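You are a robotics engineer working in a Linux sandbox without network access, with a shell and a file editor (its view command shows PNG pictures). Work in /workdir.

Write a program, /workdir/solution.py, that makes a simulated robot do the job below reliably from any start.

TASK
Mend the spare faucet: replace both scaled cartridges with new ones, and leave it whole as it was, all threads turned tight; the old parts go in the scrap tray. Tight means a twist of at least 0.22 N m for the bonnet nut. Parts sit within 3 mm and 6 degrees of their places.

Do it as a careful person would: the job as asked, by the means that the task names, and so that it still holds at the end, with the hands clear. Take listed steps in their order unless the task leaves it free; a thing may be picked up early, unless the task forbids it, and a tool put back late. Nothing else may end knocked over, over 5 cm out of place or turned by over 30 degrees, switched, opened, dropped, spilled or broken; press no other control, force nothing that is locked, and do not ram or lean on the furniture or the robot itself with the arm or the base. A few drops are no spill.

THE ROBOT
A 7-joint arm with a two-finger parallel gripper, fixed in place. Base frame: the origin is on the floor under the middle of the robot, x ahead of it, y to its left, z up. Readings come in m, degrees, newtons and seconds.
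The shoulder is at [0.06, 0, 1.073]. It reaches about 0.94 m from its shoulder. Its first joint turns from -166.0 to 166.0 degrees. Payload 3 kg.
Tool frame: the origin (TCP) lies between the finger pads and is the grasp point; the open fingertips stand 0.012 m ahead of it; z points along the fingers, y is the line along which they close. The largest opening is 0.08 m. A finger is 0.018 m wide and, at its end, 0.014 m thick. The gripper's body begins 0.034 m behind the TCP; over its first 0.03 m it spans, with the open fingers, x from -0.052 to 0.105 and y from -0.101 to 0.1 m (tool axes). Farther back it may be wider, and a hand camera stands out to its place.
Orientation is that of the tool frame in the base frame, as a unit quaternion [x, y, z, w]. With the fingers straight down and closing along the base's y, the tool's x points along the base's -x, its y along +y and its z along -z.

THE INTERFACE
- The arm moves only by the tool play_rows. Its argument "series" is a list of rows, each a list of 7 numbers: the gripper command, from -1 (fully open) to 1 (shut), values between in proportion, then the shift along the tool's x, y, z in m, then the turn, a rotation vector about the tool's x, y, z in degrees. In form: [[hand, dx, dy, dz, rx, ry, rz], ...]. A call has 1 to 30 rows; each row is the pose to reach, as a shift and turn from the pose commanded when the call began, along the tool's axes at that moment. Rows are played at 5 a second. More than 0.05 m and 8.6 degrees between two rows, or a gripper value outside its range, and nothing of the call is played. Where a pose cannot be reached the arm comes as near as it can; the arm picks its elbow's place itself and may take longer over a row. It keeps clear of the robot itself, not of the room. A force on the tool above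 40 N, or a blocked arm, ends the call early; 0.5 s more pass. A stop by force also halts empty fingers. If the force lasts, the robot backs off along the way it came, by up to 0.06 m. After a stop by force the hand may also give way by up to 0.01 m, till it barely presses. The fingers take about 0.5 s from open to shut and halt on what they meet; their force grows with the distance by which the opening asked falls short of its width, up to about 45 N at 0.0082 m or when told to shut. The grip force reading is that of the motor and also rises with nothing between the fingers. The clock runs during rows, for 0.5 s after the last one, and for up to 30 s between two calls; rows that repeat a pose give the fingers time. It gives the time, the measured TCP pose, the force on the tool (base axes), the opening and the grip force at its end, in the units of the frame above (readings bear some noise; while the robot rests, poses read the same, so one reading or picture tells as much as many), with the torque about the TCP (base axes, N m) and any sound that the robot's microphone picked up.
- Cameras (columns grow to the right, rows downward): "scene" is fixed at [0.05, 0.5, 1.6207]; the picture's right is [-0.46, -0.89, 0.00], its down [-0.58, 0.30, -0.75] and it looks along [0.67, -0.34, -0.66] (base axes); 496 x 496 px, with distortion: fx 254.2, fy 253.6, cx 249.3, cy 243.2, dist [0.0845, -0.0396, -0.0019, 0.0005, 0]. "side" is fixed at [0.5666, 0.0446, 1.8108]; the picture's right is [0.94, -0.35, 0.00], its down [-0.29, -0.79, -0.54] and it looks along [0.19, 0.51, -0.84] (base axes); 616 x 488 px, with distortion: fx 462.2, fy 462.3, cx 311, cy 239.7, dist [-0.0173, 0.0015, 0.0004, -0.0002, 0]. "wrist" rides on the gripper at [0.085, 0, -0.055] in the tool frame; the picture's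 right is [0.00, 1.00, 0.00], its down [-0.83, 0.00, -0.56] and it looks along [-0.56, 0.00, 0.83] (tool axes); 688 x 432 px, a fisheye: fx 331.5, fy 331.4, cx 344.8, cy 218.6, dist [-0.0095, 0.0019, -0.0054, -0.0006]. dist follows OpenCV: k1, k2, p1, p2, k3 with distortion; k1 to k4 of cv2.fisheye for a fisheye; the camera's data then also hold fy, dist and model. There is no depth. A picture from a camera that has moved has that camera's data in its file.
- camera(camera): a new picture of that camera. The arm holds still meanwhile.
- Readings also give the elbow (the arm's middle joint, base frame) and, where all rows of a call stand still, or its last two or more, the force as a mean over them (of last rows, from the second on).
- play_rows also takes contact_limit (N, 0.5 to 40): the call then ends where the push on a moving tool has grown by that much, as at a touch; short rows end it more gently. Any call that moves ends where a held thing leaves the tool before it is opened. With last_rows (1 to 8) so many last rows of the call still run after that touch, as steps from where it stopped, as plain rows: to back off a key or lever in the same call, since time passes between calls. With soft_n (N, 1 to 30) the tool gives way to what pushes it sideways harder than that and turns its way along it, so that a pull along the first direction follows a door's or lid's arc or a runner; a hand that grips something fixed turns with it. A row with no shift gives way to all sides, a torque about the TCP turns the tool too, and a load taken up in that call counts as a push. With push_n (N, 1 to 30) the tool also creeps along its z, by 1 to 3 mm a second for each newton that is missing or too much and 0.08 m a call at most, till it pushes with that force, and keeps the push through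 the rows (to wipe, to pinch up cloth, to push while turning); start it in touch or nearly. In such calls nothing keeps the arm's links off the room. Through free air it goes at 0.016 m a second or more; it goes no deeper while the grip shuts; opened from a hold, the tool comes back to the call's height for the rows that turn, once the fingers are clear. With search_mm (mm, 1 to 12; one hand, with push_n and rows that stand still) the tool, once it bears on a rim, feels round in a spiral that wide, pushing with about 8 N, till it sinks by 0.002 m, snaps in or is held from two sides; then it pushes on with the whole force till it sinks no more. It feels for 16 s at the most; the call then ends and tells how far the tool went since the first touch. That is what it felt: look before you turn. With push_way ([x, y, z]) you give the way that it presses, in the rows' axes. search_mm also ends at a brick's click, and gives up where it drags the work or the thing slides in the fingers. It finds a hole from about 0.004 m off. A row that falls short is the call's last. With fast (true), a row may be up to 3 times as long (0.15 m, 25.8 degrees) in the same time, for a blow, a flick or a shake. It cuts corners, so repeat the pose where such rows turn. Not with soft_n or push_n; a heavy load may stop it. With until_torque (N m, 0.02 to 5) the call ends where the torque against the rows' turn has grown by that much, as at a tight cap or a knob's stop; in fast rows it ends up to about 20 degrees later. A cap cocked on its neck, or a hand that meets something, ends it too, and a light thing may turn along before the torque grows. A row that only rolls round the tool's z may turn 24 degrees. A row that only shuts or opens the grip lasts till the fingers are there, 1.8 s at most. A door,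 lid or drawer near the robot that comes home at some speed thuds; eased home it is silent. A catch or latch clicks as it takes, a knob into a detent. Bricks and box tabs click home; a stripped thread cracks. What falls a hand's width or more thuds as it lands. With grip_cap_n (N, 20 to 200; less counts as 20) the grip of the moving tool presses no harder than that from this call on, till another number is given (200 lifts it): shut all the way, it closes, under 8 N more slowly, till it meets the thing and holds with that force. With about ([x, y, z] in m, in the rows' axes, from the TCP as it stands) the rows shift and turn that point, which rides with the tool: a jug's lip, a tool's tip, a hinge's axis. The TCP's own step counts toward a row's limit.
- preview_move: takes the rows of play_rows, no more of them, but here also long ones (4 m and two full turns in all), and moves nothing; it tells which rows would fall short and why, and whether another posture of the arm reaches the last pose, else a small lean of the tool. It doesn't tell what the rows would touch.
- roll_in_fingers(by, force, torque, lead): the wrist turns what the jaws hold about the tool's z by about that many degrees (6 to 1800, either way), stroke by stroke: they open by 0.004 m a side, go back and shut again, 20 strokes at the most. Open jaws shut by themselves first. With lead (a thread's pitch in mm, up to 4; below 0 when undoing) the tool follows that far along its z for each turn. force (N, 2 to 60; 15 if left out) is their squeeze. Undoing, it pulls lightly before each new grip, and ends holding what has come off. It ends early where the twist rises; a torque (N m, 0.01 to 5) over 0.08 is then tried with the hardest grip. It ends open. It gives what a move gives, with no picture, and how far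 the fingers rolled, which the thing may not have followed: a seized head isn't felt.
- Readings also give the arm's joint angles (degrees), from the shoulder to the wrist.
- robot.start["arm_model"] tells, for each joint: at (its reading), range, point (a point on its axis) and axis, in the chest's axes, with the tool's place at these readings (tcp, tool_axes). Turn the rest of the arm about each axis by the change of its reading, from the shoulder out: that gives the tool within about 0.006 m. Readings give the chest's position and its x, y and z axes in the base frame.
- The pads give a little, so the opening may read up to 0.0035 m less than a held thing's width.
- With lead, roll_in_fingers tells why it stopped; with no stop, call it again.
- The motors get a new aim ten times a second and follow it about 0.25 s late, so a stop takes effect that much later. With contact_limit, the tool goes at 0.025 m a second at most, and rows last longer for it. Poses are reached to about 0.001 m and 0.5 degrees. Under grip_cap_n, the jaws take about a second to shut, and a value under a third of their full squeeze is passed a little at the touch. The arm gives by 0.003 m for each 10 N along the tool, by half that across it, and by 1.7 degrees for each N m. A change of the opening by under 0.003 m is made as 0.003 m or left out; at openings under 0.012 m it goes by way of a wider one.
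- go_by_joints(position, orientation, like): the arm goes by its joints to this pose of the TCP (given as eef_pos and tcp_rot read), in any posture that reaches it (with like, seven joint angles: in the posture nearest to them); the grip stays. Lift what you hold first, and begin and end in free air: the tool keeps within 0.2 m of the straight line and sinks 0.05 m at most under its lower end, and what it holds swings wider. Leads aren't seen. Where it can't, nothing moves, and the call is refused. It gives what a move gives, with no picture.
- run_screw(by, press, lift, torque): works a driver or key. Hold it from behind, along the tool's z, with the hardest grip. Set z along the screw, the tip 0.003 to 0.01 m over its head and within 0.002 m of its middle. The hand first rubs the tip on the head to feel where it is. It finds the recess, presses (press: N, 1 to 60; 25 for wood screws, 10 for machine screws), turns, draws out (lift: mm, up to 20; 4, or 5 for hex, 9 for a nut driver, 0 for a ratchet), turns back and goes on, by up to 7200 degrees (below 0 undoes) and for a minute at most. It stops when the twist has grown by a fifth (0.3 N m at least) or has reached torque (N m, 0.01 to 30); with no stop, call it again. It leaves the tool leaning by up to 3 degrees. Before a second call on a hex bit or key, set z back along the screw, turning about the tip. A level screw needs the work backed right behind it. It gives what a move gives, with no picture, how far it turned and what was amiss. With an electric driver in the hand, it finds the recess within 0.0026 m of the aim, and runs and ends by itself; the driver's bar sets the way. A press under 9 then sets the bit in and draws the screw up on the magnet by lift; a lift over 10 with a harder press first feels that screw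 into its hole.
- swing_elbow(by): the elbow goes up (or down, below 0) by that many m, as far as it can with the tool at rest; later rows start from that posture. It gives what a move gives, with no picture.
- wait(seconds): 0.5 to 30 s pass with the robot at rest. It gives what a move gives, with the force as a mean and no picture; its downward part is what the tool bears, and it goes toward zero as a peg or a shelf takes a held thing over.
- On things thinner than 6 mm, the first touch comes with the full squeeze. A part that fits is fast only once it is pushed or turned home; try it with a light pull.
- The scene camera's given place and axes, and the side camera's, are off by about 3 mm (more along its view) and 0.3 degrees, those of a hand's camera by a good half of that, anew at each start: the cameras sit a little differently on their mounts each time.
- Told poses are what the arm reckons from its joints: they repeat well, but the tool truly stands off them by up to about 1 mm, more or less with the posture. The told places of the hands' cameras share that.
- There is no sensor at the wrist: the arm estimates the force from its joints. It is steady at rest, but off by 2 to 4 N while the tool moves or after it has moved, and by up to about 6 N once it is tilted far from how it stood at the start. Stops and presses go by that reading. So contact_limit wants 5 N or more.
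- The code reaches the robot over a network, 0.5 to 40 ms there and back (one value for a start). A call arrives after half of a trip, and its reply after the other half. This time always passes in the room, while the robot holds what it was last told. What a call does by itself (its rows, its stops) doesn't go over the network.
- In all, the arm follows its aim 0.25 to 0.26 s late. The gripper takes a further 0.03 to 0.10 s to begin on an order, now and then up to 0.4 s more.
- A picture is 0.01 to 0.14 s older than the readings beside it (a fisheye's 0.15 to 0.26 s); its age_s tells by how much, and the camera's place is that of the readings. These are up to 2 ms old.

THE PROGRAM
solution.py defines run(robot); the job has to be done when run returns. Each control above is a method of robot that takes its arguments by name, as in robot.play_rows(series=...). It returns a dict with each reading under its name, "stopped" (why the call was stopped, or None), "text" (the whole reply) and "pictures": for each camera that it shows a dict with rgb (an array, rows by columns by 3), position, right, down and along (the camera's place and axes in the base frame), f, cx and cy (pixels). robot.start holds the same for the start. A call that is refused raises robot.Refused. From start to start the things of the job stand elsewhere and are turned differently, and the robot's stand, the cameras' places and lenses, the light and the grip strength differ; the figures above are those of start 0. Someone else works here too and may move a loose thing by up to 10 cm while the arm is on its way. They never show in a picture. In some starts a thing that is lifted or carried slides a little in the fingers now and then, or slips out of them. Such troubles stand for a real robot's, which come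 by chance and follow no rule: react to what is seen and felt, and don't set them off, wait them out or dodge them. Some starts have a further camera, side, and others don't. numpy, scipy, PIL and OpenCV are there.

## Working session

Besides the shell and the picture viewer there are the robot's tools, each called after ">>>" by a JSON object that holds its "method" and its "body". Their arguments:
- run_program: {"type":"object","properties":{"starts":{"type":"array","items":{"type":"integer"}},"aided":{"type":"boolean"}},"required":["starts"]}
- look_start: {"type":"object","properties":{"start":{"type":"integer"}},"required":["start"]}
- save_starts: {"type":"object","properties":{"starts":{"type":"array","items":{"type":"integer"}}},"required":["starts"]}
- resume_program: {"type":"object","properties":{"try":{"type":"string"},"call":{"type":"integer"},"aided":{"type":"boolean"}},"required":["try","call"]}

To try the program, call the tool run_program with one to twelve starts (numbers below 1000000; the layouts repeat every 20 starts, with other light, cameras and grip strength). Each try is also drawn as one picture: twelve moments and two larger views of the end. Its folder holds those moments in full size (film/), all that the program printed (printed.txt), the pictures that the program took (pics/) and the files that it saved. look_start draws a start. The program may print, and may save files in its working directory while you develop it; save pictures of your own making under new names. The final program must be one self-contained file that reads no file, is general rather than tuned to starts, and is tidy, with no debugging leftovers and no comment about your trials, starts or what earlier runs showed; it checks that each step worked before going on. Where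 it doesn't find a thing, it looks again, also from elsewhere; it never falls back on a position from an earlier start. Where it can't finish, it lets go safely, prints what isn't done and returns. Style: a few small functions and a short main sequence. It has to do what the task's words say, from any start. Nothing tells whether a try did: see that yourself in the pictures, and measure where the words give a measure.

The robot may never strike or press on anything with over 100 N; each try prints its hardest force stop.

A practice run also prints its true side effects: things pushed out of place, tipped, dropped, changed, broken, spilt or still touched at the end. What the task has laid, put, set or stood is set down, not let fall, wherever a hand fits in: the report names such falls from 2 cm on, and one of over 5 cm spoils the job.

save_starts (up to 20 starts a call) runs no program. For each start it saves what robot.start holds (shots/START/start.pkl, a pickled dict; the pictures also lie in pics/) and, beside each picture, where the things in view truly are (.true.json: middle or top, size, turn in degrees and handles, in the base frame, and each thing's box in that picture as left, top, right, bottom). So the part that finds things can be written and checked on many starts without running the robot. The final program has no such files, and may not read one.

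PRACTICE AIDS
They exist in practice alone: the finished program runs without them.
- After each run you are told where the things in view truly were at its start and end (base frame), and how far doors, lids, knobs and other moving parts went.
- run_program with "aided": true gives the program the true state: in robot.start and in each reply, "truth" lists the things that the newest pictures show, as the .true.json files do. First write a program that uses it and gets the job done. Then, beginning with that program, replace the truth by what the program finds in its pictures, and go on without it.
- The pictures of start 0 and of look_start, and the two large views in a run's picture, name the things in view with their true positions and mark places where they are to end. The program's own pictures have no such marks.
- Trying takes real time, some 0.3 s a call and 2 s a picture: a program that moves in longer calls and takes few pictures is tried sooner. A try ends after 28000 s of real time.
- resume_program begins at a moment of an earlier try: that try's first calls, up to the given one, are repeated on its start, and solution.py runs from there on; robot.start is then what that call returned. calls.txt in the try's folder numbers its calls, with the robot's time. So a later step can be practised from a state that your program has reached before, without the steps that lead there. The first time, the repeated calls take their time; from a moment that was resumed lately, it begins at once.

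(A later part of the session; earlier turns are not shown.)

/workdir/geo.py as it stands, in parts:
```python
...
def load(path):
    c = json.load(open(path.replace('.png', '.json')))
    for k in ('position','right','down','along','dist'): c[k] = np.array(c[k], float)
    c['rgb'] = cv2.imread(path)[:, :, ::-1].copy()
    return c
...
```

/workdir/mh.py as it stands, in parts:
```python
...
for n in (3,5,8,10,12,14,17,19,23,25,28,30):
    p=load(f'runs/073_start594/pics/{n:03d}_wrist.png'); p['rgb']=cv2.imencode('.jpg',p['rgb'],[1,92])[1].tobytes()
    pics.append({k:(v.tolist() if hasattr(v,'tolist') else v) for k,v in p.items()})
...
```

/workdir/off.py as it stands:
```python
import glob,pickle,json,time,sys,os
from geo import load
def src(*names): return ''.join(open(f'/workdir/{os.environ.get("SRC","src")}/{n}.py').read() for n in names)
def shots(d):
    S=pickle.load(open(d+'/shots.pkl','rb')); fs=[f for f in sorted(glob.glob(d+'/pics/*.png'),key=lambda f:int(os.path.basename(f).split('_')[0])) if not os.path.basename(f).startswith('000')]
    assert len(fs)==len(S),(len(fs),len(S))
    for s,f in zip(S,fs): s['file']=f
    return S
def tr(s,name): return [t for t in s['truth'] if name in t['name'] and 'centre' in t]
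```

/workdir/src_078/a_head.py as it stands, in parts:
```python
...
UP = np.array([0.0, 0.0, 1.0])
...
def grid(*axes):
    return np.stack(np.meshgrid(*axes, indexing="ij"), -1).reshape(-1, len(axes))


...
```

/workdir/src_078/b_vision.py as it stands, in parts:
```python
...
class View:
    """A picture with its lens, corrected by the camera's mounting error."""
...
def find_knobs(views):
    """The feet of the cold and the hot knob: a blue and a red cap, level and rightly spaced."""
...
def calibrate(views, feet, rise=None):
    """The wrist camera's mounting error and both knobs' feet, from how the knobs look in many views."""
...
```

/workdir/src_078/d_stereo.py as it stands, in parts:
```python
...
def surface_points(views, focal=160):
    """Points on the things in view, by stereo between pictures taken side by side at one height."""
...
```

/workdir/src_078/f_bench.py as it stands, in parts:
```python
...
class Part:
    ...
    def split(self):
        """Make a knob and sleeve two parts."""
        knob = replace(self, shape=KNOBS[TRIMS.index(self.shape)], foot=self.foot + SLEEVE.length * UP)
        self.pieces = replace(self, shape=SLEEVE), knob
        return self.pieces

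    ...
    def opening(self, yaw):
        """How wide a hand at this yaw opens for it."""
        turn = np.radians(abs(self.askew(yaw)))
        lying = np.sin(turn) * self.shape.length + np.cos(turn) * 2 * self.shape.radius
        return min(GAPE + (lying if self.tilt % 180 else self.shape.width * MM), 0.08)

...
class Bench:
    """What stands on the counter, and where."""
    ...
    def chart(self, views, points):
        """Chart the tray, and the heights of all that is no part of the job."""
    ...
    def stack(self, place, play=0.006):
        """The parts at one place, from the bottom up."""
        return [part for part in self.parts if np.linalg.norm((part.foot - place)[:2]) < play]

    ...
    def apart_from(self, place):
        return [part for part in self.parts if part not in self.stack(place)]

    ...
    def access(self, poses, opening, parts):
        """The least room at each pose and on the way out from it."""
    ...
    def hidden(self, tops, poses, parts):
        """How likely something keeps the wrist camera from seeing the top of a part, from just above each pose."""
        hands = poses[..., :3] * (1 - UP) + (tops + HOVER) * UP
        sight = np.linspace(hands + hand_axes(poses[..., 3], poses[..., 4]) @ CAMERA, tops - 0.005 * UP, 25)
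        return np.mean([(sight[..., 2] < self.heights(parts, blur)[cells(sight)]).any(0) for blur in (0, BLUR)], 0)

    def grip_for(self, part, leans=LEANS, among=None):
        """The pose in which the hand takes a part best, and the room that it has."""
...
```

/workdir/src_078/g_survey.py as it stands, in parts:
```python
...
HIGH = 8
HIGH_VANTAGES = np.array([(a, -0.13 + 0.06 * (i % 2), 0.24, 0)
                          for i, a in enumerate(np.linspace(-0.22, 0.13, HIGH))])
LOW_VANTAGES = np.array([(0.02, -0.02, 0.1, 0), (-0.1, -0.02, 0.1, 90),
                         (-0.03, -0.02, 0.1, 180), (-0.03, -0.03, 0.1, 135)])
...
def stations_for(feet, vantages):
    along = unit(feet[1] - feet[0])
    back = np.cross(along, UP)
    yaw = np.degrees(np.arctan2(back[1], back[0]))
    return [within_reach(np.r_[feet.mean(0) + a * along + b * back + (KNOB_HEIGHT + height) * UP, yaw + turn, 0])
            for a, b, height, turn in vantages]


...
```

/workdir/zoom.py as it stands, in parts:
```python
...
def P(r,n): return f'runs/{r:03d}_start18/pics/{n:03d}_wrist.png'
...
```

```bash
cd /workdir && cat > ps.py <<'EOF'
# poses of the hand at the pictures of a final run
import sys,glob,json,numpy as np,os
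d=sys.argv[1]; cams=[l.split() for l in open(f'runs/{d}/calls.txt') if 'camera' in l]
fs=sorted(glob.glob(f'runs/{d}/pics/*_wrist.json'),key=lambda f:int(os.path.basename(f).split('_')[0]))[1:]
for f,c in zip(fs,cams):
    j=json.load(open(f)); r,dn,a=[np.array(j[k]) for k in ('right','down','along')]
    x=-.83*dn-.56*a; z=-.56*dn+.83*a; p=np.array(j['position'])-.085*x+.055*z
    if p[2]<1.07: print(os.path.basename(f)[:3],'call',c[0],c[1],np.round(p,3),'yaw',round(np.degrees(np.arctan2(-r[0],r[1]))),'lean',round(np.degrees(np.arctan2(x[2],-z[2]))))
EOF
python3 ps.py 078_start604
```

```text
041 call 35 52.2 [0.473 0.531 1.011] yaw 52 lean -1
048 call 41 62.5 [0.471 0.531 1.035] yaw 52 lean 0
052 call 44 70.4 [0.458 0.633 0.939] yaw 52 lean 0
059 call 50 77.8 [0.457 0.632 0.963] yaw 52 lean 0
063 call 53 82.7 [0.471 0.531 1.002] yaw 40 lean 0
112 call 92 161.0 [0.471 0.53  1.014] yaw 112 lean 0
116 call 95 169.3 [0.615 0.43  0.918] yaw 157 lean 0
121 call 100 175.5 [0.615 0.43  0.914] yaw 157 lean 0
126 call 104 182.6 [0.473 0.531 1.002] yaw 40 lean 0
137 call 114 199.6 [0.472 0.53  1.001] yaw 40 lean 0
141 call 117 210.6 [0.533 0.228 1.005] yaw 40 lean 0
143 call 119 214.6 [0.533 0.228 0.953] yaw 40 lean 0
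149 call 124 221.0 [0.533 0.228 0.959] yaw 40 lean 0
152 call 127 228.8 [0.591 0.5   0.956] yaw 48 lean 0
159 call 133 236.6 [0.591 0.5   0.948] yaw 48 lean -1
161 call 135 239.6 [0.472 0.531 1.015] yaw 48 lean 0
185 call 156 275.8 [0.614 0.431 0.913] yaw 158 lean 0
191 call 162 282.9 [0.614 0.43  0.916] yaw 157 lean 0
193 call 164 288.0 [0.471 0.531 1.027] yaw 113 lean 0
262 call 227 394.2 [0.458 0.631 0.964] yaw 53 lean 0
269 call 234 404.8 [0.459 0.63  0.938] yaw 52 lean 0
272 call 236 409.6 [0.472 0.532 1.048] yaw 52 lean 0
288 call 251 435.2 [0.484 0.382 1.01 ] yaw 57 lean 0
295 call 258 446.3 [0.484 0.381 1.035] yaw 57 lean 0
299 call 261 454.6 [0.607 0.34  0.939] yaw 42 lean 0
305 call 267 462.1 [0.608 0.34  0.964] yaw 42 lean 0
308 call 270 466.3 [0.484 0.382 1.002] yaw 75 lean 0
353 call 312 550.8 [0.482 0.381 1.014] yaw 147 lean 0
355 call 314 557.6 [0.592 0.431 0.918] yaw 147 lean 0
362 call 320 564.7 [0.591 0.431 0.914] yaw 147 lean 0
365 call 323 570.8 [0.484 0.382 1.002] yaw 78 lean 0
375 call 333 587.7 [0.483 0.381 1.   ] yaw 78 lean 0
378 call 335 592.4 [0.57  0.251 1.005] yaw 78 lean 0
380 call 337 595.7 [0.57  0.251 0.953] yaw 78 lean 0
386 call 343 602.9 [0.569 0.251 0.96 ] yaw 78 lean 0
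389 call 346 609.3 [0.596 0.582 0.956] yaw 53 lean 0
396 call 353 618.1 [0.596 0.582 0.948] yaw 53 lean 0
400 call 356 624.8 [0.484 0.381 1.014] yaw 52 lean 0
421 call 376 659.5 [0.59  0.432 0.914] yaw 147 lean 0
458 call 412 721.2 [0.592 0.43  0.915] yaw 147 lean 0
464 call 418 728.5 [0.589 0.433 0.917] yaw 147 lean 0
467 call 420 737.9 [0.483 0.381 1.027] yaw 150 lean 0
523 call 474 847.4 [0.608 0.34  0.964] yaw 7 lean 0
530 call 481 858.0 [0.609 0.341 0.939] yaw 7 lean 0
532 call 483 863.0 [0.485 0.381 1.05 ] yaw 57 lean 0
```

```bash
cd /workdir && sed -n 376,388p runs/078_start604/calls.txt | tr '\n' ';'; echo; ls runs/078_start604/pics | grep wrist.png | sed 's/_wrist.png//' | tr '\n' ' ' | cut -c1-400; cat > t97.py <<'EOF'
from kit import *
d='078_start604'
fs=sorted(glob.glob(f'runs/{d}/pics/*_wrist.png'))[1:]
views=[View(load(f)) for f in fs[:12]]
feet,_=find_knobs(views[3:6]); _,feet=calibrate(views,feet); mount,feet=calibrate(views,feet,0.951)
b=Bench(feet,np.array(stations_for(feet,HIGH_VANTAGES)+stations_for(feet,LOW_VANTAGES)),views)
_,old,nut,trim=b.stack(b.valves[0].foot); b.parts=b.parts[:8]
trim.foot=np.array([0.608,0.34,b.floor]); trim.yaw=42.
def rep():
    o=b.apart_from(trim.foot); P=grid(*(trim.foot+0.0475*UP)[:,None],np.arange(2,80,5.),[0])
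    print(P[:,3]); print(b.access(P,trim.opening(0),o), b.hidden(2*trim.middle-trim.foot,P,o), b.grip_for(trim))
rep()
again=[View(load(f),mount) for f in fs if 421<int(os.path.basename(f)[:3])<458]; print(len(again))
b.chart(again,surface_points(again[:HIGH])); rep()
trim.foot=np.r_[b.valves[0].foot[:2],b.floor+0.046]; trim.yaw=22.; rep()
EOF
echo; python3 t97.py
```

```text
376 659.5 s camera;377 660.6 s play_rows;378 663.3 s play_rows;379 664.7 s play_rows;380 665.9 s play_rows;381 666.7 s play_rows;382 667.6 s play_rows;383 669.0 s play_rows;384 670.1 s play_rows;385 675.1 s play_rows;386 676.6 s play_rows;387 676.6 s camera;388 678.0 s play_rows;
000 003 005 008 010 012 014 017 019 023 025 028 030 041 048 052 059 063 112 116 121 126 137 141 143 149 152 159 161 185 191 193 262 269 272 288 295 299 305 308 353 355 362 365 375 378 380 386 389 396 400 421 432 434 436 438 440 442 444 446 448 451 453 455 458 464 467 523 530 532 

[ 2.  7. 12. 17. 22. 27. 32. 37. 42. 47. 52. 57. 62. 67. 72. 77.]
[5 5 5 5 5 5 5 5 5 5 4 3 3 2 2 1] [0. 0. 0. 0. 0. 0. 0. 0. 0. 0. 0. 0. 0. 0. 0. 0.] (array([ 0.608,  0.34 ,  0.907, 42.   ,  0.   ]), np.int64(5))
12
[ 2.  7. 12. 17. 22. 27. 32. 37. 42. 47. 52. 57. 62. 67. 72. 77.]
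[5 5 4 2 1 1 1 1 1 1 1 1 1 1 1 1] [0. 0. 0. 0. 0. 0. 0. 0. 0. 0. 0. 0. 0. 0. 0. 0.] (array([0.608, 0.34 , 0.907, 7.   , 0.   ]), np.int64(5))
[ 2.  7. 12. 17. 22. 27. 32. 37. 42. 47. 52. 57. 62. 67. 72. 77.]
[2 2 2 2 2 3 3 3 3 4 4 5 5 5 5 5] [0. 0. 0. 0. 0. 0. 0. 0. 0. 0. 0. 0. 0. 0. 0. 0.] (array([ 0.483,  0.381,  0.953, 57.   ,  0.   ]), np.int64(5))
```

```bash
cd /workdir && cmp solution.py v/solution_078.py && sed -n 1,24p solution.py && grep -n -o '#.*' solution.py | cut -c1-120 && grep -n -i -E '\b(trial|run [0-9]|start [0-9]|layout|practice|debug|earlier run)' solution.py
```

```text
"""Replace both cartridges of the spare faucet, one side after the other."""
from dataclasses import dataclass, replace
from functools import cached_property, partial

import cv2
import numpy as np
from scipy.optimize import least_squares
from scipy.spatial import cKDTree
from scipy.spatial.transform import Rotation

UP = np.array([0.0, 0.0, 1.0])
MM = 0.001

# Colours as (log red/green, log blue/green) with the spread allowed on each.
RED, BLUE = (1.25, -0.28, 0.55, 0.3), (-0.45, 0.42, 0.35, 0.28)
BRASS, GREEN = (0.36, -1.0, 0.2, 0.5), (-0.1, -0.28, 0.14, 0.2)
ORANGE, PALE_ORANGE = (0.73, -0.85, 0.33, 0.6), (0.65, -0.65, 0.33, 0.6)


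class Trouble(Exception):
    """A step did not work out."""


def unit(v):
14:# Colours as (log red/green, log blue/green) with the spread allowed on each.
52:# ---------------------------------------------------------------- the parts
61:# (radius, low, high) of each cylinder
62:# (radius, height, facing up or down) of rims that show from one end only
64:# (radius, height) of rings that lie in the tinted stuff
65:# where the fingers take it
66:# how wide it is there
67:# its height above the counter when it is fitted
68:# how well its edges have to show
69:# of the edge points along its flanks
141:# with a margin
142:# all that shows of it
147:# of the nut's thread, for each degree
148:# degrees from its start to its end
149:# N m; tight is 0.22, and the reading is rough
152:# ------------------------------------------------------------------- seeing
396:# ------------------------------------------------------------------ the arm
401:# of the arm, for each newton
586:# ------------------------------------------------- the counter, seen from above
631:# stereo makes low rims look lower still
703:# ------------------------------------------------------ room for the hand
708:# by which the chart makes things wider
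711:# how much wider than a part the fingers open
734:# Balls that fill the forearm: how far back from the wrist, how far out to its left, and their radius.
759:# the place that it rests on
762:# of the hand that last held it there
763:# since the start
764:# poses of the hand at which taking it went wrong
765:# into which it has come apart
766:# it is not where the hand left it
828:# less than that, the pads square it
851:# a knob stands on its narrow hub
867:# it is no rigid whole, or it shows end-on, behind the pads
907:# stereo smears a part's edges
1154:# where it lay, no better hold was to be had
1204:# --------------------------------------------------------------- the survey
1206:# Along the faucet, behind it and above its knobs (m), and the yaw from square to it.
1254:# shut fingertips can catch on a stem
1290:# ----------------------------------------------------------------- handling
1315:# a cartridge can lean in its valve
1319:# a stray part may be half hidden
1382:# it only comes out again if it went in askew
1447:# it bears as early in another place
1489:# a miss pushes a knob off its sleeve
1500:# it may hang a little lower than it seems to
1523:# heights vary with the arm's posture
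1562:# ------------------------------------------------------- after a trouble
1568:# the knob may overhang its sleeve, where a rising finger would tip it
1653:# it may hide the other
1679:# ------------------------------------------------------------------ the job
```

>>> {"method": "run_program", "body": {"starts": [620,622,623,608,613,615,618,619,8114,8105,8101,8111]}}

```text
start 620: the program ran to its end; ended at 974 s after 521 calls; force stops 0; side effects: none; picture: runs/079_start620/film.png
truly, at the start (base frame, m): spare faucet middle [0.606, 0.457, 0.919], turned -86.0 degrees; brass cartridge middle [0.648, 0.632, 0.9], turned -70.0 degrees; trim sleeve middle [0.629, 0.534, 0.928], turned -86.0 degrees; brass cartridge middle [0.701, 0.651, 0.9], turned -70.0 degrees; trim sleeve middle [0.641, 0.385, 0.928], turned -86.0 degrees; hot knob middle [0.629, 0.534, 0.968], turned -86.0 degrees; cold knob middle [0.641, 0.385, 0.968], turned -86.0 degrees; scrap tray top [0.636, 0.237, 0.864], turned -103.0 degrees; scrap tray middle [0.636, 0.237, 0.872], turned -103.0 degrees
truly, at the end (base frame, m): spare faucet middle [0.604, 0.457, 0.919], turned -85.0 degrees; brass cartridge middle [0.641, 0.385, 0.94], turned -87.0 degrees; trim sleeve middle [0.627, 0.534, 0.928], turned -86.0 degrees; brass cartridge middle [0.627, 0.534, 0.94], turned -69.0 degrees; trim sleeve middle [0.64, 0.385, 0.928], turned -85.0 degrees; hot knob middle [0.627, 0.534, 0.968], turned -86.0 degrees; cold knob middle [0.64, 0.385, 0.968], turned -85.0 degrees; scaled cartridge middle [0.637, 0.235, 0.898], turned -84.0 degrees; scaled cartridge middle [0.682, 0.22, 0.898], turned -88.0 degrees; scrap tray top [0.636, 0.237, 0.864], turned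 -103.0 degrees; scrap tray middle [0.636, 0.237, 0.872], turned -103.0 degrees; glass blending bowl middle [0.812, 0.372, 0.885], turned -90.0 degrees; salt crock middle [0.818, 0.235, 0.898], turned -90.0 degrees; vitamin tablet middle [0.776, 0.574, 0.867], turned -90.0 degrees; tablet press middle [0.85, 0.48, 0.886], turned -90.0 degrees; tablet press lever middle [0.943, 0.48, 1.017], turned to 95.0 degrees (shut 0.0, open 95.0)
truly, parts that move: tablet press lever turns from 0 (shut) to 95 (open) degrees: 95 at the start, 95 to 95 on the way, 95 at the end; top right bench drawer slides from 0 (shut) to 359 (open) mm: 0 at the start, 0 to 0 on the way, 0 at the end; saturday morning lid turns from 0 (shut) to 110 (open) degrees: -0 at the start, -0 to -0 on the way, -0 at the end; friday morning lid turns from 0 (shut) to 110 (open) degrees: -0 at the start, -0 to -0 on the way, -0 at the end; thursday morning lid turns from 0 (shut) to 110 (open) degrees: -0 at the start, -0 to -0 on the way, -0 at the end
Trouble with the new cartridge: the new cartridge is not where it should be.
Both cartridges are replaced.

start 622: the program ran to its end; ended at 892 s after 483 calls; force stops 0; side effects: none; picture: runs/079_start622/film.png
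truly, at the start (base frame, m): spare faucet middle [0.458, 0.497, 0.919], turned -95.0 degrees; brass cartridge middle [0.58, 0.725, 0.894], turned 118.0 degrees; trim sleeve middle [0.495, 0.569, 0.928], turned -95.0 degrees; brass cartridge middle [0.351, 0.663, 0.894], turned 19.0 degrees; trim sleeve middle [0.481, 0.42, 0.928], turned -95.0 degrees; hot knob middle [0.495, 0.569, 0.968], turned -95.0 degrees; cold knob middle [0.481, 0.42, 0.968], turned -95.0 degrees; scrap tray top [0.478, 0.272, 0.864], turned -92.0 degrees; scrap tray middle [0.478, 0.272, 0.872], turned -92.0 degrees; glass blending bowl middle [0.662, 0.422, 0.885], turned -90.0 degrees; salt crock middle [0.668, 0.285, 0.898], turned -90.0 degrees; tablet press lever middle [0.793, 0.53, 1.017], turned to 95.0 degrees (shut 0.0, open 95.0); tablet press middle [0.7, 0.53, 0.886], turned -90.0 degrees; vitamin tablet middle [0.626, 0.624, 0.867], turned -90.0 degrees; salt scoop middle [0.775, 0.373, 0.87], turned -90.0 degrees; cartridge holder middle [0.505, 0.695, 0.871], turned -90.0 degrees
truly, at the end (base frame, m): spare faucet middle [0.459, 0.497, 0.919], turned -95.0 degrees; brass cartridge middle [0.482, 0.419, 0.94], turned 142.0 degrees; trim sleeve middle [0.497, 0.569, 0.928], turned -91.0 degrees; brass cartridge middle [0.496, 0.569, 0.94], turned 18.0 degrees; trim sleeve middle [0.482, 0.418, 0.928], turned -100.0 degrees; hot knob middle [0.496, 0.569, 0.968], turned -92.0 degrees; cold knob middle [0.482, 0.419, 0.968], turned -95.0 degrees; scaled cartridge middle [0.48, 0.265, 0.898], turned -95.0 degrees; scaled cartridge middle [0.526, 0.287, 0.898], turned -98.0 degrees; scrap tray top [0.478, 0.272, 0.864], turned -92.0 degrees; scrap tray middle [0.478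, 0.272, 0.872], turned -92.0 degrees; glass blending bowl middle [0.662, 0.422, 0.885], turned -90.0 degrees; salt crock middle [0.668, 0.285, 0.898], turned -90.0 degrees; tablet press middle [0.7, 0.53, 0.886], turned -90.0 degrees; vitamin tablet middle [0.626, 0.624, 0.867], turned -90.0 degrees; tablet press lever middle [0.793, 0.53, 1.017], turned to 95.0 degrees (shut 0.0, open 95.0)
truly, parts that move: tablet press lever turns from 0 (shut) to 95 (open) degrees: 95 at the start, 95 to 95 on the way, 95 at the end; saturday morning lid turns from 0 (shut) to 110 (open) degrees: -0 at the start, -0 to -0 on the way, -0 at the end; top right bench drawer slides from 0 (shut) to 359 (open) mm: 0 at the start, 0 to 0 on the way, 0 at the end; friday morning lid turns from 0 (shut) to 110 (open) degrees: -0 at the start, -0 to -0 on the way, -0 at the end; thursday morning lid turns from 0 (shut) to 110 (open) degrees: -0 at the start, -0 to -0 on the way, -0 at the end
Trouble with the bonnet nut: the bonnet nut is not where it should be.
Both cartridges are replaced.

start 623: the program ran to its end; ended at 1427 s after 771 calls; force stops 1, the hardest at 40 N; side effects: none; picture: runs/079_start623/film.png
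truly, at the start (base frame, m): spare faucet middle [0.478, 0.494, 0.919], turned -93.0 degrees; brass cartridge middle [0.408, 0.665, 0.894], turned -14.0 degrees; trim sleeve middle [0.512, 0.568, 0.928], turned -93.0 degrees; brass cartridge middle [0.624, 0.601, 0.894], turned -172.0 degrees; trim sleeve middle [0.504, 0.418, 0.928], turned -93.0 degrees; hot knob middle [0.512, 0.568, 0.968], turned -93.0 degrees; cold knob middle [0.504, 0.418, 0.968], turned -93.0 degrees; scrap tray top [0.467, 0.284, 0.864], turned -93.0 degrees; scrap tray middle [0.467, 0.284, 0.872], turned -93.0 degrees
truly, at the end (base frame, m): spare faucet middle [0.479, 0.495, 0.919], turned -93.0 degrees; brass cartridge middle [0.504, 0.419, 0.94], turned -17.0 degrees; trim sleeve middle [0.513, 0.569, 0.928], turned -93.0 degrees; brass cartridge middle [0.512, 0.568, 0.94], turned -170.0 degrees; trim sleeve middle [0.505, 0.418, 0.928], turned -94.0 degrees; hot knob middle [0.512, 0.568, 0.968], turned -93.0 degrees; cold knob middle [0.505, 0.418, 0.968], turned -92.0 degrees; scaled cartridge middle [0.472, 0.28, 0.898], turned -69.0 degrees; scaled cartridge middle [0.427, 0.265, 0.898], turned -109.0 degrees; scrap tray top [0.467, 0.284, 0.864], turned -93.0 degrees; scrap tray middle [0.467, 0.284, 0.872], turned -93.0 degrees; glass blending bowl middle [0.712, 0.422, 0.885], turned -90.0 degrees; salt crock middle [0.718, 0.285, 0.898], turned -90.0 degrees; vitamin tablet middle [0.676, 0.624, 0.867], turned -90.0 degrees; tablet press middle [0.75, 0.53, 0.886], turned -90.0 degrees; cartridge holder middle [0.555, 0.695, 0.871], turned -90.0 degrees
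truly, parts that move: saturday morning lid turns from 0 (shut) to 110 (open) degrees: -0 at the start, -0 to -0 on the way, -0 at the end; top right bench drawer slides from 0 (shut) to 359 (open) mm: 0 at the start, 0 to 0 on the way, 0 at the end; tablet press lever turns from 0 (shut) to 95 (open) degrees: 95 at the start, 95 to 95 on the way, 95 at the end; friday morning lid turns from 0 (shut) to 110 (open) degrees: -0 at the start, -0 to -0 on the way, -0 at the end; thursday morning lid turns from 0 (shut) to 110 (open) degrees: -0 at the start, -0 to -0 on the way, -0 at the end; wednesday morning lid turns from 0 (shut) to 110 (open) degrees: -0 at the start, -0 to -0 on the way, -0 at the end; mirror dimmer turns from 0 (shut) to 120 (open) degrees: 0 at the start, 0 to 0 on the way, 0 at the end
Trouble with the bonnet nut: the part slipped out of the fingers.
Trouble with the new cartridge: the part slipped out of the fingers.
Trouble with the bonnet nut: the fingers did not get down to the bonnet nut.
Trouble with the bonnet nut: the fingers did not get down to the bonnet nut.
Trouble with the bonnet nut: the bonnet nut is not where it should be.
Trouble with the bonnet nut: the part slipped out of the fingers.
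Trouble with the bonnet nut: the part slipped out of the fingers.
Trouble with the bonnet nut: the part slipped out of the fingers.
Both cartridges are replaced.

start 608: the program ran to its end; ended at 847 s after 490 calls; force stops 0; side effects: none; picture: runs/079_start608/film.png
truly, at the start (base frame, m): spare faucet middle [0.498, 0.506, 0.919], turned -107.0 degrees; brass cartridge middle [0.469, 0.694, 0.894], turned 10.0 degrees; trim sleeve middle [0.549, 0.569, 0.928], turned -107.0 degrees; brass cartridge middle [0.421, 0.735, 0.894], turned -73.0 degrees; trim sleeve middle [0.504, 0.426, 0.928], turned -107.0 degrees; hot knob middle [0.549, 0.569, 0.968], turned -107.0 degrees; cold knob middle [0.504, 0.426, 0.968], turned -107.0 degrees; scrap tray top [0.529, 0.273, 0.864], turned -93.0 degrees
truly, at the end (base frame, m): spare faucet middle [0.499, 0.505, 0.919], turned -107.0 degrees; brass cartridge middle [0.549, 0.568, 0.94], turned 8.0 degrees; trim sleeve middle [0.549, 0.568, 0.928], turned -107.0 degrees; brass cartridge middle [0.505, 0.425, 0.94], turned -75.0 degrees; trim sleeve middle [0.505, 0.424, 0.928], turned -107.0 degrees; hot knob middle [0.549, 0.568, 0.968], turned -106.0 degrees; cold knob middle [0.505, 0.425, 0.968], turned -106.0 degrees; scaled cartridge middle [0.533, 0.272, 0.898], turned -107.0 degrees; scaled cartridge middle [0.577, 0.286, 0.898], turned -110.0 degrees; scrap tray top [0.529, 0.273, 0.864], turned -93.0 degrees; scrap tray middle [0.529, 0.273, 0.872], turned -93.0 degrees; glass blending bowl middle [0.712, 0.422, 0.885], turned -90.0 degrees; salt crock middle [0.718, 0.285, 0.898], turned -90.0 degrees; tablet press middle [0.75, 0.53, 0.886], turned -90.0 degrees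; cartridge holder middle [0.555, 0.695, 0.871], turned -90.0 degrees; calcium tablet middle [0.704, 0.624, 0.867], turned -90.0 degrees
truly, parts that move: tablet press lever turns from 0 (shut) to 95 (open) degrees: 95 at the start, 95 to 95 on the way, 95 at the end; saturday morning lid turns from 0 (shut) to 110 (open) degrees: -0 at the start, -0 to -0 on the way, -0 at the end; friday morning lid turns from 0 (shut) to 110 (open) degrees: -0 at the start, -0 to -0 on the way, -0 at the end; top right bench drawer slides from 0 (shut) to 359 (open) mm: 0 at the start, 0 to 0 on the way, 0 at the end; thursday morning lid turns from 0 (shut) to 110 (open) degrees: -0 at the start, -0 to -0 on the way, -0 at the end; wednesday morning lid turns from 0 (shut) to 110 (open) degrees: -0 at the start, -0 to -0 on the way, -0 at the end
Both cartridges are replaced.

start 613: the program ran to its end; ended at 1107 s after 563 calls; force stops 0; side effects: none; picture: runs/079_start613/film.png
truly, at the start (base frame, m): spare faucet middle [0.596, 0.455, 0.919], turned -77.0 degrees; brass cartridge middle [0.631, 0.695, 0.9], turned -98.0 degrees; trim sleeve middle [0.608, 0.534, 0.928], turned -77.0 degrees; brass cartridge middle [0.572, 0.649, 0.894], turned 2.0 degrees; trim sleeve middle [0.643, 0.388, 0.928], turned -77.0 degrees; hot knob middle [0.608, 0.534, 0.968], turned -77.0 degrees; cold knob middle [0.643, 0.388, 0.968], turned -77.0 degrees; scrap tray top [0.596, 0.243, 0.864], turned -91.0 degrees
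truly, at the end (base frame, m): spare faucet middle [0.596, 0.454, 0.919], turned -76.0 degrees; brass cartridge middle [0.608, 0.534, 0.94], turned -58.0 degrees; trim sleeve middle [0.608, 0.534, 0.928], turned -77.0 degrees; brass cartridge middle [0.643, 0.389, 0.94], turned -3.0 degrees; trim sleeve middle [0.643, 0.389, 0.928], turned -76.0 degrees; hot knob middle [0.607, 0.534, 0.968], turned -77.0 degrees; cold knob middle [0.643, 0.388, 0.968], turned -77.0 degrees; scaled cartridge middle [0.601, 0.243, 0.898], turned -99.0 degrees; scaled cartridge middle [0.555, 0.228, 0.898], turned -79.0 degrees; scrap tray top [0.596, 0.243, 0.864], turned -91.0 degrees; glass blending bowl middle [0.812, 0.372, 0.885], turned -90.0 degrees; scrap tray middle [0.596, 0.243, 0.872], turned -91.0 degrees; salt crock middle [0.818, 0.235, 0.898], turned -90.0 degrees; vitamin tablet middle [0.776, 0.574, 0.867], turned -90.0 degrees; tablet press middle [0.85, 0.48, 0.886], turned -90.0 degrees; tablet press lever middle [0.943, 0.48, 1.017], turned to 95.0 degrees (shut 0.0, open 95.0)
truly, parts that move: tablet press lever turns from 0 (shut) to 95 (open) degrees: 95 at the start, 95 to 95 on the way, 95 at the end; top right bench drawer slides from 0 (shut) to 359 (open) mm: 0 at the start, 0 to 0 on the way, 0 at the end; saturday morning lid turns from 0 (shut) to 110 (open) degrees: -0 at the start, -0 to -0 on the way, -0 at the end; friday morning lid turns from 0 (shut) to 110 (open) degrees: -0 at the start, -0 to -0 on the way, -0 at the end; thursday morning lid turns from 0 (shut) to 110 (open) degrees: -0 at the start, -0 to -0 on the way, -0 at the end; wednesday morning lid turns from 0 (shut) to 110 (open) degrees: -0 at the start, -0 to -0 on the way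, -0 at the end; tuesday morning lid turns from 0 (shut) to 110 (open) degrees: -0 at the start, -0 to -0 on the way, -0 at the end
Trouble with the new cartridge: the part slipped out of the fingers.
Trouble with the bonnet nut: the bonnet nut is not where it should be.
Both cartridges are replaced.

start 615: the program ran to its end; ended at 1128 s after 635 calls; force stops 0; side effects: none; picture: runs/079_start615/film.png
truly, at the start (base frame, m): spare faucet middle [0.562, 0.344, 0.919], turned -90.0 degrees; brass cartridge middle [0.517, 0.544, 0.894], turned 34.0 degrees; trim sleeve middle [0.592, 0.419, 0.928], turned -90.0 degrees; brass cartridge middle [0.466, 0.582, 0.894], turned -33.0 degrees; trim sleeve middle [0.591, 0.269, 0.928], turned -90.0 degrees; hot knob middle [0.592, 0.419, 0.968], turned -90.0 degrees; cold knob middle [0.591, 0.269, 0.968], turned -90.0 degrees; scrap tray top [0.517, 0.126, 0.864], turned -84.0 degrees; scrap tray middle [0.517, 0.126, 0.872], turned -84.0 degrees
truly, at the end (base frame, m): spare faucet middle [0.561, 0.345, 0.919], turned -91.0 degrees; brass cartridge middle [0.591, 0.42, 0.94], turned 36.0 degrees; trim sleeve middle [0.591, 0.421, 0.928], turned -91.0 degrees; brass cartridge middle [0.59, 0.269, 0.94], turned -34.0 degrees; trim sleeve middle [0.59, 0.27, 0.928], turned -90.0 degrees; hot knob middle [0.591, 0.419, 0.968], turned -90.0 degrees; cold knob middle [0.59, 0.269, 0.968], turned -90.0 degrees; scaled cartridge middle [0.525, 0.122, 0.898], turned -88.0 degrees; scaled cartridge middle [0.562, 0.145, 0.898], turned -115.0 degrees; scrap tray top [0.517, 0.126, 0.864], turned -84.0 degrees; glass blending bowl middle [0.762, 0.272, 0.885], turned -90.0 degrees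; scrap tray middle [0.517, 0.126, 0.872], turned -84.0 degrees; salt crock middle [0.768, 0.135, 0.898], turned -90.0 degrees; tablet press middle [0.8, 0.38, 0.886], turned -90.0 degrees; vitamin tablet middle [0.726, 0.474, 0.867], turned -90.0 degrees; tablet press lever middle [0.893, 0.38, 1.017], turned to 95.0 degrees (shut 0.0, open 95.0)
truly, parts that move: tablet press lever turns from 0 (shut) to 95 (open) degrees: 95 at the start, 95 to 95 on the way, 95 at the end; saturday morning lid turns from 0 (shut) to 110 (open) degrees: -0 at the start, -0 to -0 on the way, -0 at the end; friday morning lid turns from 0 (shut) to 110 (open) degrees: -0 at the start, -0 to -0 on the way, -0 at the end; top right bench drawer slides from 0 (shut) to 359 (open) mm: 0 at the start, 0 to 0 on the way, 0 at the end; thursday morning lid turns from 0 (shut) to 110 (open) degrees: -0 at the start, -0 to -0 on the way, -0 at the end; mirror dimmer turns from 0 (shut) to 120 (open) degrees: 0 at the start, 0 to 0 on the way, 0 at the end; wednesday morning lid turns from 0 (shut) to 110 (open) degrees: -0 at the start, -0 to -0 on the way, -0 at the end
Trouble with the bonnet nut: the bonnet nut is not where it should be.
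Trouble with the bonnet nut: the bonnet nut is not where it should be.
Trouble with the bonnet nut: the bonnet nut is not where it should be.
Trouble with the bonnet nut: the bonnet nut is not where it should be.
Trouble with the bonnet nut: the bonnet nut is not where it should be.
Both cartridges are replaced.

start 618: the program ran to its end; ended at 829 s after 459 calls; force stops 0; side effects: none; picture: runs/079_start618/film.png
truly, at the start (base frame, m): spare faucet middle [0.475, 0.342, 0.919], turned -91.0 degrees; brass cartridge middle [0.439, 0.527, 0.894], turned 126.0 degrees; trim sleeve middle [0.506, 0.417, 0.928], turned -91.0 degrees; brass cartridge middle [0.623, 0.443, 0.894], turned -165.0 degrees; trim sleeve middle [0.503, 0.267, 0.928], turned -91.0 degrees; hot knob middle [0.506, 0.417, 0.968], turned -91.0 degrees; cold knob middle [0.503, 0.267, 0.968], turned -91.0 degrees; scrap tray top [0.47, 0.13, 0.864], turned -80.0 degrees; scrap tray middle [0.47, 0.13, 0.872], turned -80.0 degrees; salt crock middle [0.718, 0.135, 0.898], turned -90.0 degrees; glass blending bowl middle [0.712, 0.272, 0.885], turned -90.0 degrees
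truly, at the end (base frame, m): spare faucet middle [0.476, 0.342, 0.919], turned -91.0 degrees; brass cartridge middle [0.504, 0.267, 0.94], turned 124.0 degrees; trim sleeve middle [0.508, 0.417, 0.928], turned -92.0 degrees; brass cartridge middle [0.507, 0.416, 0.94], turned -166.0 degrees; trim sleeve middle [0.503, 0.266, 0.928], turned -91.0 degrees; hot knob middle [0.507, 0.417, 0.968], turned -92.0 degrees; cold knob middle [0.504, 0.267, 0.968], turned -90.0 degrees; scaled cartridge middle [0.48, 0.131, 0.898], turned -90.0 degrees; scaled cartridge middle [0.442, 0.1, 0.898], turned -93.0 degrees; scrap tray top [0.47, 0.13, 0.864], turned -80.0 degrees; scrap tray middle [0.47, 0.13, 0.872], turned -80.0 degrees; glass blending bowl middle [0.712, 0.272, 0.885], turned -90.0 degrees; salt crock middle [0.718, 0.135, 0.898], turned -90.0 degrees; tablet press middle [0.75, 0.38, 0.886], turned -90.0 degrees; cartridge holder middle [0.555, 0.545, 0.871], turned -90.0 degrees; calcium tablet middle [0.704, 0.474, 0.867], turned -90.0 degrees
truly, parts that move: saturday morning lid turns from 0 (shut) to 110 (open) degrees: -0 at the start, -0 to -0 on the way, -0 at the end; friday morning lid turns from 0 (shut) to 110 (open) degrees: -0 at the start, -0 to -0 on the way, -0 at the end; thursday morning lid turns from 0 (shut) to 110 (open) degrees: -0 at the start, -0 to -0 on the way, -0 at the end; top right bench drawer slides from 0 (shut) to 359 (open) mm: 0 at the start, 0 to 0 on the way, 0 at the end; tablet press lever turns from 0 (shut) to 95 (open) degrees: 95 at the start, 95 to 95 on the way, 95 at the end
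Both cartridges are replaced.

start 619: the program ran to its end; ended at 831 s after 451 calls; force stops 0; side effects: none; picture: runs/079_start619/film.png
truly, at the start (base frame, m): spare faucet middle [0.456, 0.489, 0.919], turned -90.0 degrees; brass cartridge middle [0.59, 0.61, 0.894], turned 154.0 degrees; trim sleeve middle [0.486, 0.563, 0.928], turned -90.0 degrees; brass cartridge middle [0.535, 0.643, 0.894], turned 95.0 degrees; trim sleeve middle [0.485, 0.413, 0.928], turned -90.0 degrees; hot knob middle [0.486, 0.563, 0.968], turned -90.0 degrees; cold knob middle [0.485, 0.413, 0.968], turned -90.0 degrees; scrap tray top [0.474, 0.269, 0.864], turned -92.0 degrees
truly, at the end (base frame, m): spare faucet middle [0.457, 0.488, 0.919], turned -90.0 degrees; brass cartridge middle [0.486, 0.414, 0.94], turned 159.0 degrees; trim sleeve middle [0.488, 0.563, 0.928], turned -91.0 degrees; brass cartridge middle [0.487, 0.563, 0.94], turned 93.0 degrees; trim sleeve middle [0.486, 0.413, 0.928], turned -88.0 degrees; hot knob middle [0.487, 0.563, 0.968], turned -90.0 degrees; cold knob middle [0.486, 0.413, 0.968], turned -87.0 degrees; scaled cartridge middle [0.48, 0.264, 0.898], turned -89.0 degrees; scaled cartridge middle [0.509, 0.287, 0.898], turned -92.0 degrees; scrap tray top [0.474, 0.269, 0.864], turned -92.0 degrees; scrap tray middle [0.474, 0.269, 0.872], turned -92.0 degrees; glass blending bowl middle [0.712, 0.422, 0.885], turned -90.0 degrees; salt crock middle [0.718, 0.285, 0.898], turned -90.0 degrees; cartridge holder middle [0.555, 0.695, 0.871], turned -90.0 degrees; tablet press middle [0.75, 0.53, 0.886], turned -90.0 degrees; tablet dish middle [0.69, 0.65, 0.868], turned -90.0 degrees
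truly, parts that move: saturday morning lid turns from 0 (shut) to 110 (open) degrees: -0 at the start, -0 to -0 on the way, -0 at the end; top right bench drawer slides from 0 (shut) to 359 (open) mm: 0 at the start, 0 to 0 on the way, 0 at the end; friday morning lid turns from 0 (shut) to 110 (open) degrees: -0 at the start, -0 to -0 on the way, -0 at the end; tablet press lever turns from 0 (shut) to 95 (open) degrees: 95 at the start, 95 to 95 on the way, 95 at the end; thursday morning lid turns from 0 (shut) to 110 (open) degrees: -0 at the start, -0 to -0 on the way, -0 at the end; wednesday morning lid turns from 0 (shut) to 110 (open) degrees: -0 at the start, -0 to -0 on the way, -0 at the end
Both cartridges are replaced.

start 8114: the program ran to its end; ended at 855 s after 468 calls; force stops 0; side effects: none; picture: runs/079_start8114/film.png
truly, at the start (base frame, m): spare faucet middle [0.565, 0.457, 0.919], turned -73.0 degrees; brass cartridge middle [0.494, 0.672, 0.894], turned -77.0 degrees; trim sleeve middle [0.572, 0.537, 0.928], turned -73.0 degrees; brass cartridge middle [0.679, 0.653, 0.894], turned -16.0 degrees; trim sleeve middle [0.616, 0.394, 0.928], turned -73.0 degrees; hot knob middle [0.572, 0.537, 0.968], turned -73.0 degrees; cold knob middle [0.616, 0.394, 0.968], turned -73.0 degrees; scrap tray top [0.565, 0.233, 0.864], turned -94.0 degrees; scrap tray middle [0.565, 0.233, 0.872], turned -94.0 degrees
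truly, at the end (base frame, m): spare faucet middle [0.565, 0.457, 0.919], turned -73.0 degrees; brass cartridge middle [0.615, 0.393, 0.94], turned -77.0 degrees; trim sleeve middle [0.572, 0.537, 0.928], turned -73.0 degrees; brass cartridge middle [0.572, 0.537, 0.94], turned -19.0 degrees; trim sleeve middle [0.615, 0.394, 0.928], turned -73.0 degrees; hot knob middle [0.571, 0.537, 0.968], turned -73.0 degrees; cold knob middle [0.615, 0.393, 0.968], turned -73.0 degrees; scaled cartridge middle [0.571, 0.228, 0.898], turned -71.0 degrees; scaled cartridge middle [0.615, 0.243, 0.898], turned -91.0 degrees; scrap tray top [0.565, 0.233, 0.864], turned -94.0 degrees; glass blending bowl middle [0.762, 0.372, 0.885], turned -90.0 degrees; scrap tray middle [0.565, 0.233, 0.872], turned -94.0 degrees; salt crock middle [0.768, 0.235, 0.898], turned -90.0 degrees; tablet press middle [0.8, 0.48, 0.886], turned -90.0 degrees; tablet press lever middle [0.893, 0.48, 1.017], turned to 95.0 degrees (shut 0.0, open 95.0); vitamin tablet middle [0.726, 0.574, 0.867], turned -90.0 degrees
truly, parts that move: tablet press lever turns from 0 (shut) to 95 (open) degrees: 95 at the start, 95 to 95 on the way, 95 at the end; makeup mirror head turns from 0 (shut) to 35 (open) degrees: -0 at the start, -0 to -0 on the way, -0 at the end; saturday morning lid turns from 0 (shut) to 110 (open) degrees: -0 at the start, -0 to -0 on the way, -0 at the end; friday morning lid turns from 0 (shut) to 110 (open) degrees: -0 at the start, -0 to -0 on the way, -0 at the end; top right bench drawer slides from 0 (shut) to 359 (open) mm: 0 at the start, 0 to 0 on the way, 0 at the end; thursday morning lid turns from 0 (shut) to 110 (open) degrees: -0 at the start, -0 to -0 on the way, -0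 at the end; wednesday morning lid turns from 0 (shut) to 110 (open) degrees: -0 at the start, -0 to -0 on the way, -0 at the end
Both cartridges are replaced.

start 8105: the program ran to its end; ended at 845 s after 456 calls; force stops 0; side effects: none; picture: runs/079_start8105/film.png
truly, at the start (base frame, m): spare faucet middle [0.489, 0.4, 0.919], turned -93.0 degrees; brass cartridge middle [0.455, 0.56, 0.894], turned -65.0 degrees; trim sleeve middle [0.522, 0.474, 0.928], turned -93.0 degrees; brass cartridge middle [0.445, 0.624, 0.894], turned 36.0 degrees; trim sleeve middle [0.515, 0.324, 0.928], turned -93.0 degrees; hot knob middle [0.522, 0.474, 0.968], turned -93.0 degrees; cold knob middle [0.515, 0.324, 0.968], turned -93.0 degrees; scrap tray top [0.477, 0.185, 0.864], turned -102.0 degrees; scrap tray middle [0.477, 0.185, 0.872], turned -102.0 degrees; salt crock middle [0.718, 0.185, 0.898], turned -90.0 degrees
truly, at the end (base frame, m): spare faucet middle [0.489, 0.4, 0.919], turned -93.0 degrees; brass cartridge middle [0.522, 0.474, 0.94], turned -69.0 degrees; trim sleeve middle [0.521, 0.474, 0.928], turned -93.0 degrees; brass cartridge middle [0.514, 0.324, 0.94], turned 38.0 degrees; trim sleeve middle [0.513, 0.323, 0.928], turned -98.0 degrees; hot knob middle [0.522, 0.473, 0.968], turned -92.0 degrees; cold knob middle [0.514, 0.324, 0.968], turned -93.0 degrees; scaled cartridge middle [0.481, 0.183, 0.898], turned -90.0 degrees; scaled cartridge middle [0.525, 0.191, 0.898], turned -127.0 degrees; scrap tray top [0.477, 0.185, 0.864], turned -102.0 degrees; scrap tray middle [0.477, 0.185, 0.872], turned -102.0 degrees; glass blending bowl middle [0.712, 0.322, 0.885], turned -90.0 degrees; salt crock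 middle [0.718, 0.185, 0.898], turned -90.0 degrees; vitamin tablet middle [0.676, 0.524, 0.867], turned -90.0 degrees; tablet press middle [0.75, 0.43, 0.886], turned -90.0 degrees; cartridge holder middle [0.555, 0.595, 0.871], turned -90.0 degrees
truly, parts that move: tablet press lever turns from 0 (shut) to 95 (open) degrees: 95 at the start, 95 to 95 on the way, 95 at the end; saturday morning lid turns from 0 (shut) to 110 (open) degrees: -0 at the start, -0 to -0 on the way, -0 at the end; friday morning lid turns from 0 (shut) to 110 (open) degrees: -0 at the start, -0 to -0 on the way, -0 at the end; top right bench drawer slides from 0 (shut) to 359 (open) mm: 0 at the start, 0 to 0 on the way, 0 at the end; thursday morning lid turns from 0 (shut) to 110 (open) degrees: -0 at the start, -0 to -0 on the way, -0 at the end; wednesday morning lid turns from 0 (shut) to 110 (open) degrees: -0 at the start, -0 to -0 on the way, -0 at the end
Both cartridges are replaced.

start 8101: the program ran to its end; ended at 798 s after 432 calls; force stops 0; side effects: none; picture: runs/079_start8101/film.png
truly, at the start (base frame, m): spare faucet middle [0.539, 0.362, 0.919], turned -99.0 degrees; brass cartridge middle [0.587, 0.596, 0.894], turned -35.0 degrees; trim sleeve middle [0.58, 0.432, 0.928], turned -99.0 degrees; brass cartridge middle [0.461, 0.533, 0.894], turned 79.0 degrees; trim sleeve middle [0.557, 0.283, 0.928], turned -99.0 degrees; hot knob middle [0.58, 0.432, 0.968], turned -99.0 degrees; cold knob middle [0.557, 0.283, 0.968], turned -99.0 degrees; scrap tray top [0.52, 0.154, 0.864], turned -88.0 degrees; scrap tray middle [0.52, 0.154, 0.872], turned -88.0 degrees; salt crock middle [0.768, 0.135, 0.898], turned -90.0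 degrees
truly, at the end (base frame, m): spare faucet middle [0.539, 0.362, 0.919], turned -99.0 degrees; brass cartridge middle [0.556, 0.283, 0.94], turned -35.0 degrees; trim sleeve middle [0.579, 0.432, 0.928], turned -97.0 degrees; brass cartridge middle [0.579, 0.432, 0.94], turned 80.0 degrees; trim sleeve middle [0.557, 0.283, 0.928], turned -98.0 degrees; hot knob middle [0.58, 0.431, 0.968], turned -98.0 degrees; cold knob middle [0.556, 0.283, 0.968], turned -96.0 degrees; scaled cartridge middle [0.525, 0.153, 0.898], turned -99.0 degrees; scaled cartridge middle [0.487, 0.13, 0.898], turned -117.0 degrees; scrap tray top [0.52, 0.154, 0.864], turned -88.0 degrees; scrap tray middle [0.52, 0.154, 0.872], turned -88.0 degrees; glass blending bowl middle [0.762, 0.272, 0.885], turned -90.0 degrees; salt crock middle [0.768, 0.135, 0.898], turned -90.0 degrees; vitamin tablet middle [0.726, 0.474, 0.867], turned -90.0 degrees; tablet press middle [0.8, 0.38, 0.886], turned -90.0 degrees; cartridge holder middle [0.605, 0.545, 0.871], turned -90.0 degrees
truly, parts that move: tablet press lever turns from 0 (shut) to 95 (open) degrees: 95 at the start, 95 to 95 on the way, 95 at the end; saturday morning lid turns from 0 (shut) to 110 (open) degrees: -0 at the start, -0 to -0 on the way, -0 at the end; friday morning lid turns from 0 (shut) to 110 (open) degrees: -0 at the start, -0 to -0 on the way, -0 at the end; top right bench drawer slides from 0 (shut) to 359 (open) mm: 0 at the start, 0 to 0 on the way, 0 at the end; thursday morning lid turns from 0 (shut) to 110 (open) degrees: -0 at the start, -0 to -0 on the way, -0 at the end; wednesday morning lid turns from 0 (shut) to 110 (open) degrees: -0 at the start, -0 to -0 on the way, -0 at the end
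Both cartridges are replaced.

start 8111: the program ran to its end; ended at 971 s after 550 calls; force stops 0; side effects: none; picture: runs/079_start8111/film.png
truly, at the start (base frame, m): spare faucet middle [0.593, 0.445, 0.919], turned -94.0 degrees; brass cartridge middle [0.53, 0.649, 0.894], turned -114.0 degrees; trim sleeve middle [0.628, 0.518, 0.928], turned -94.0 degrees; brass cartridge middle [0.693, 0.66, 0.9], turned -111.0 degrees; trim sleeve middle [0.618, 0.368, 0.928], turned -94.0 degrees; hot knob middle [0.628, 0.518, 0.968], turned -94.0 degrees; cold knob middle [0.618, 0.368, 0.968], turned -94.0 degrees; scrap tray top [0.574, 0.223, 0.864], turned -89.0 degrees; scrap tray middle [0.574, 0.223, 0.872], turned -89.0 degrees; salt crock middle [0.818, 0.235, 0.898], turned -90.0 degrees; glass blending bowl middle [0.812, 0.372, 0.885], turned -90.0 degrees
truly, at the end (base frame, m): spare faucet middle [0.593, 0.445, 0.919], turned -94.0 degrees; brass cartridge middle [0.617, 0.368, 0.94], turned -117.0 degrees; trim sleeve middle [0.627, 0.519, 0.928], turned -94.0 degrees; brass cartridge middle [0.627, 0.518, 0.94], turned 164.0 degrees; trim sleeve middle [0.617, 0.37, 0.928], turned -94.0 degrees; hot knob middle [0.627, 0.518, 0.968], turned -94.0 degrees; cold knob middle [0.618, 0.368, 0.968], turned -94.0 degrees; scaled cartridge middle [0.578, 0.219, 0.898], turned -93.0 degrees; scaled cartridge middle [0.548, 0.198, 0.898], turned -102.0 degrees; scrap tray top [0.574, 0.223, 0.864], turned -89.0 degrees; scrap tray middle [0.574, 0.223, 0.872], turned -89.0 degrees; glass blending bowl middle [0.812, 0.372, 0.885], turned -90.0 degrees; salt crock middle [0.818, 0.235, 0.898], turned -90.0 degrees;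 vitamin tablet middle [0.776, 0.574, 0.867], turned -90.0 degrees; tablet press middle [0.85, 0.48, 0.886], turned -90.0 degrees; calcium tablet middle [0.804, 0.574, 0.867], turned -90.0 degrees
truly, parts that move: tablet press lever turns from 0 (shut) to 95 (open) degrees: 95 at the start, 95 to 95 on the way, 95 at the end; top right bench drawer slides from 0 (shut) to 359 (open) mm: 0 at the start, 0 to 0 on the way, 0 at the end; saturday morning lid turns from 0 (shut) to 110 (open) degrees: -0 at the start, -0 to -0 on the way, -0 at the end; friday morning lid turns from 0 (shut) to 110 (open) degrees: -0 at the start, -0 to -0 on the way, -0 at the end; thursday morning lid turns from 0 (shut) to 110 (open) degrees: -0 at the start, -0 to -0 on the way, -0 at the end
Trouble with the bonnet nut: the bonnet nut is not where it should be.
Both cartridges are replaced.
```

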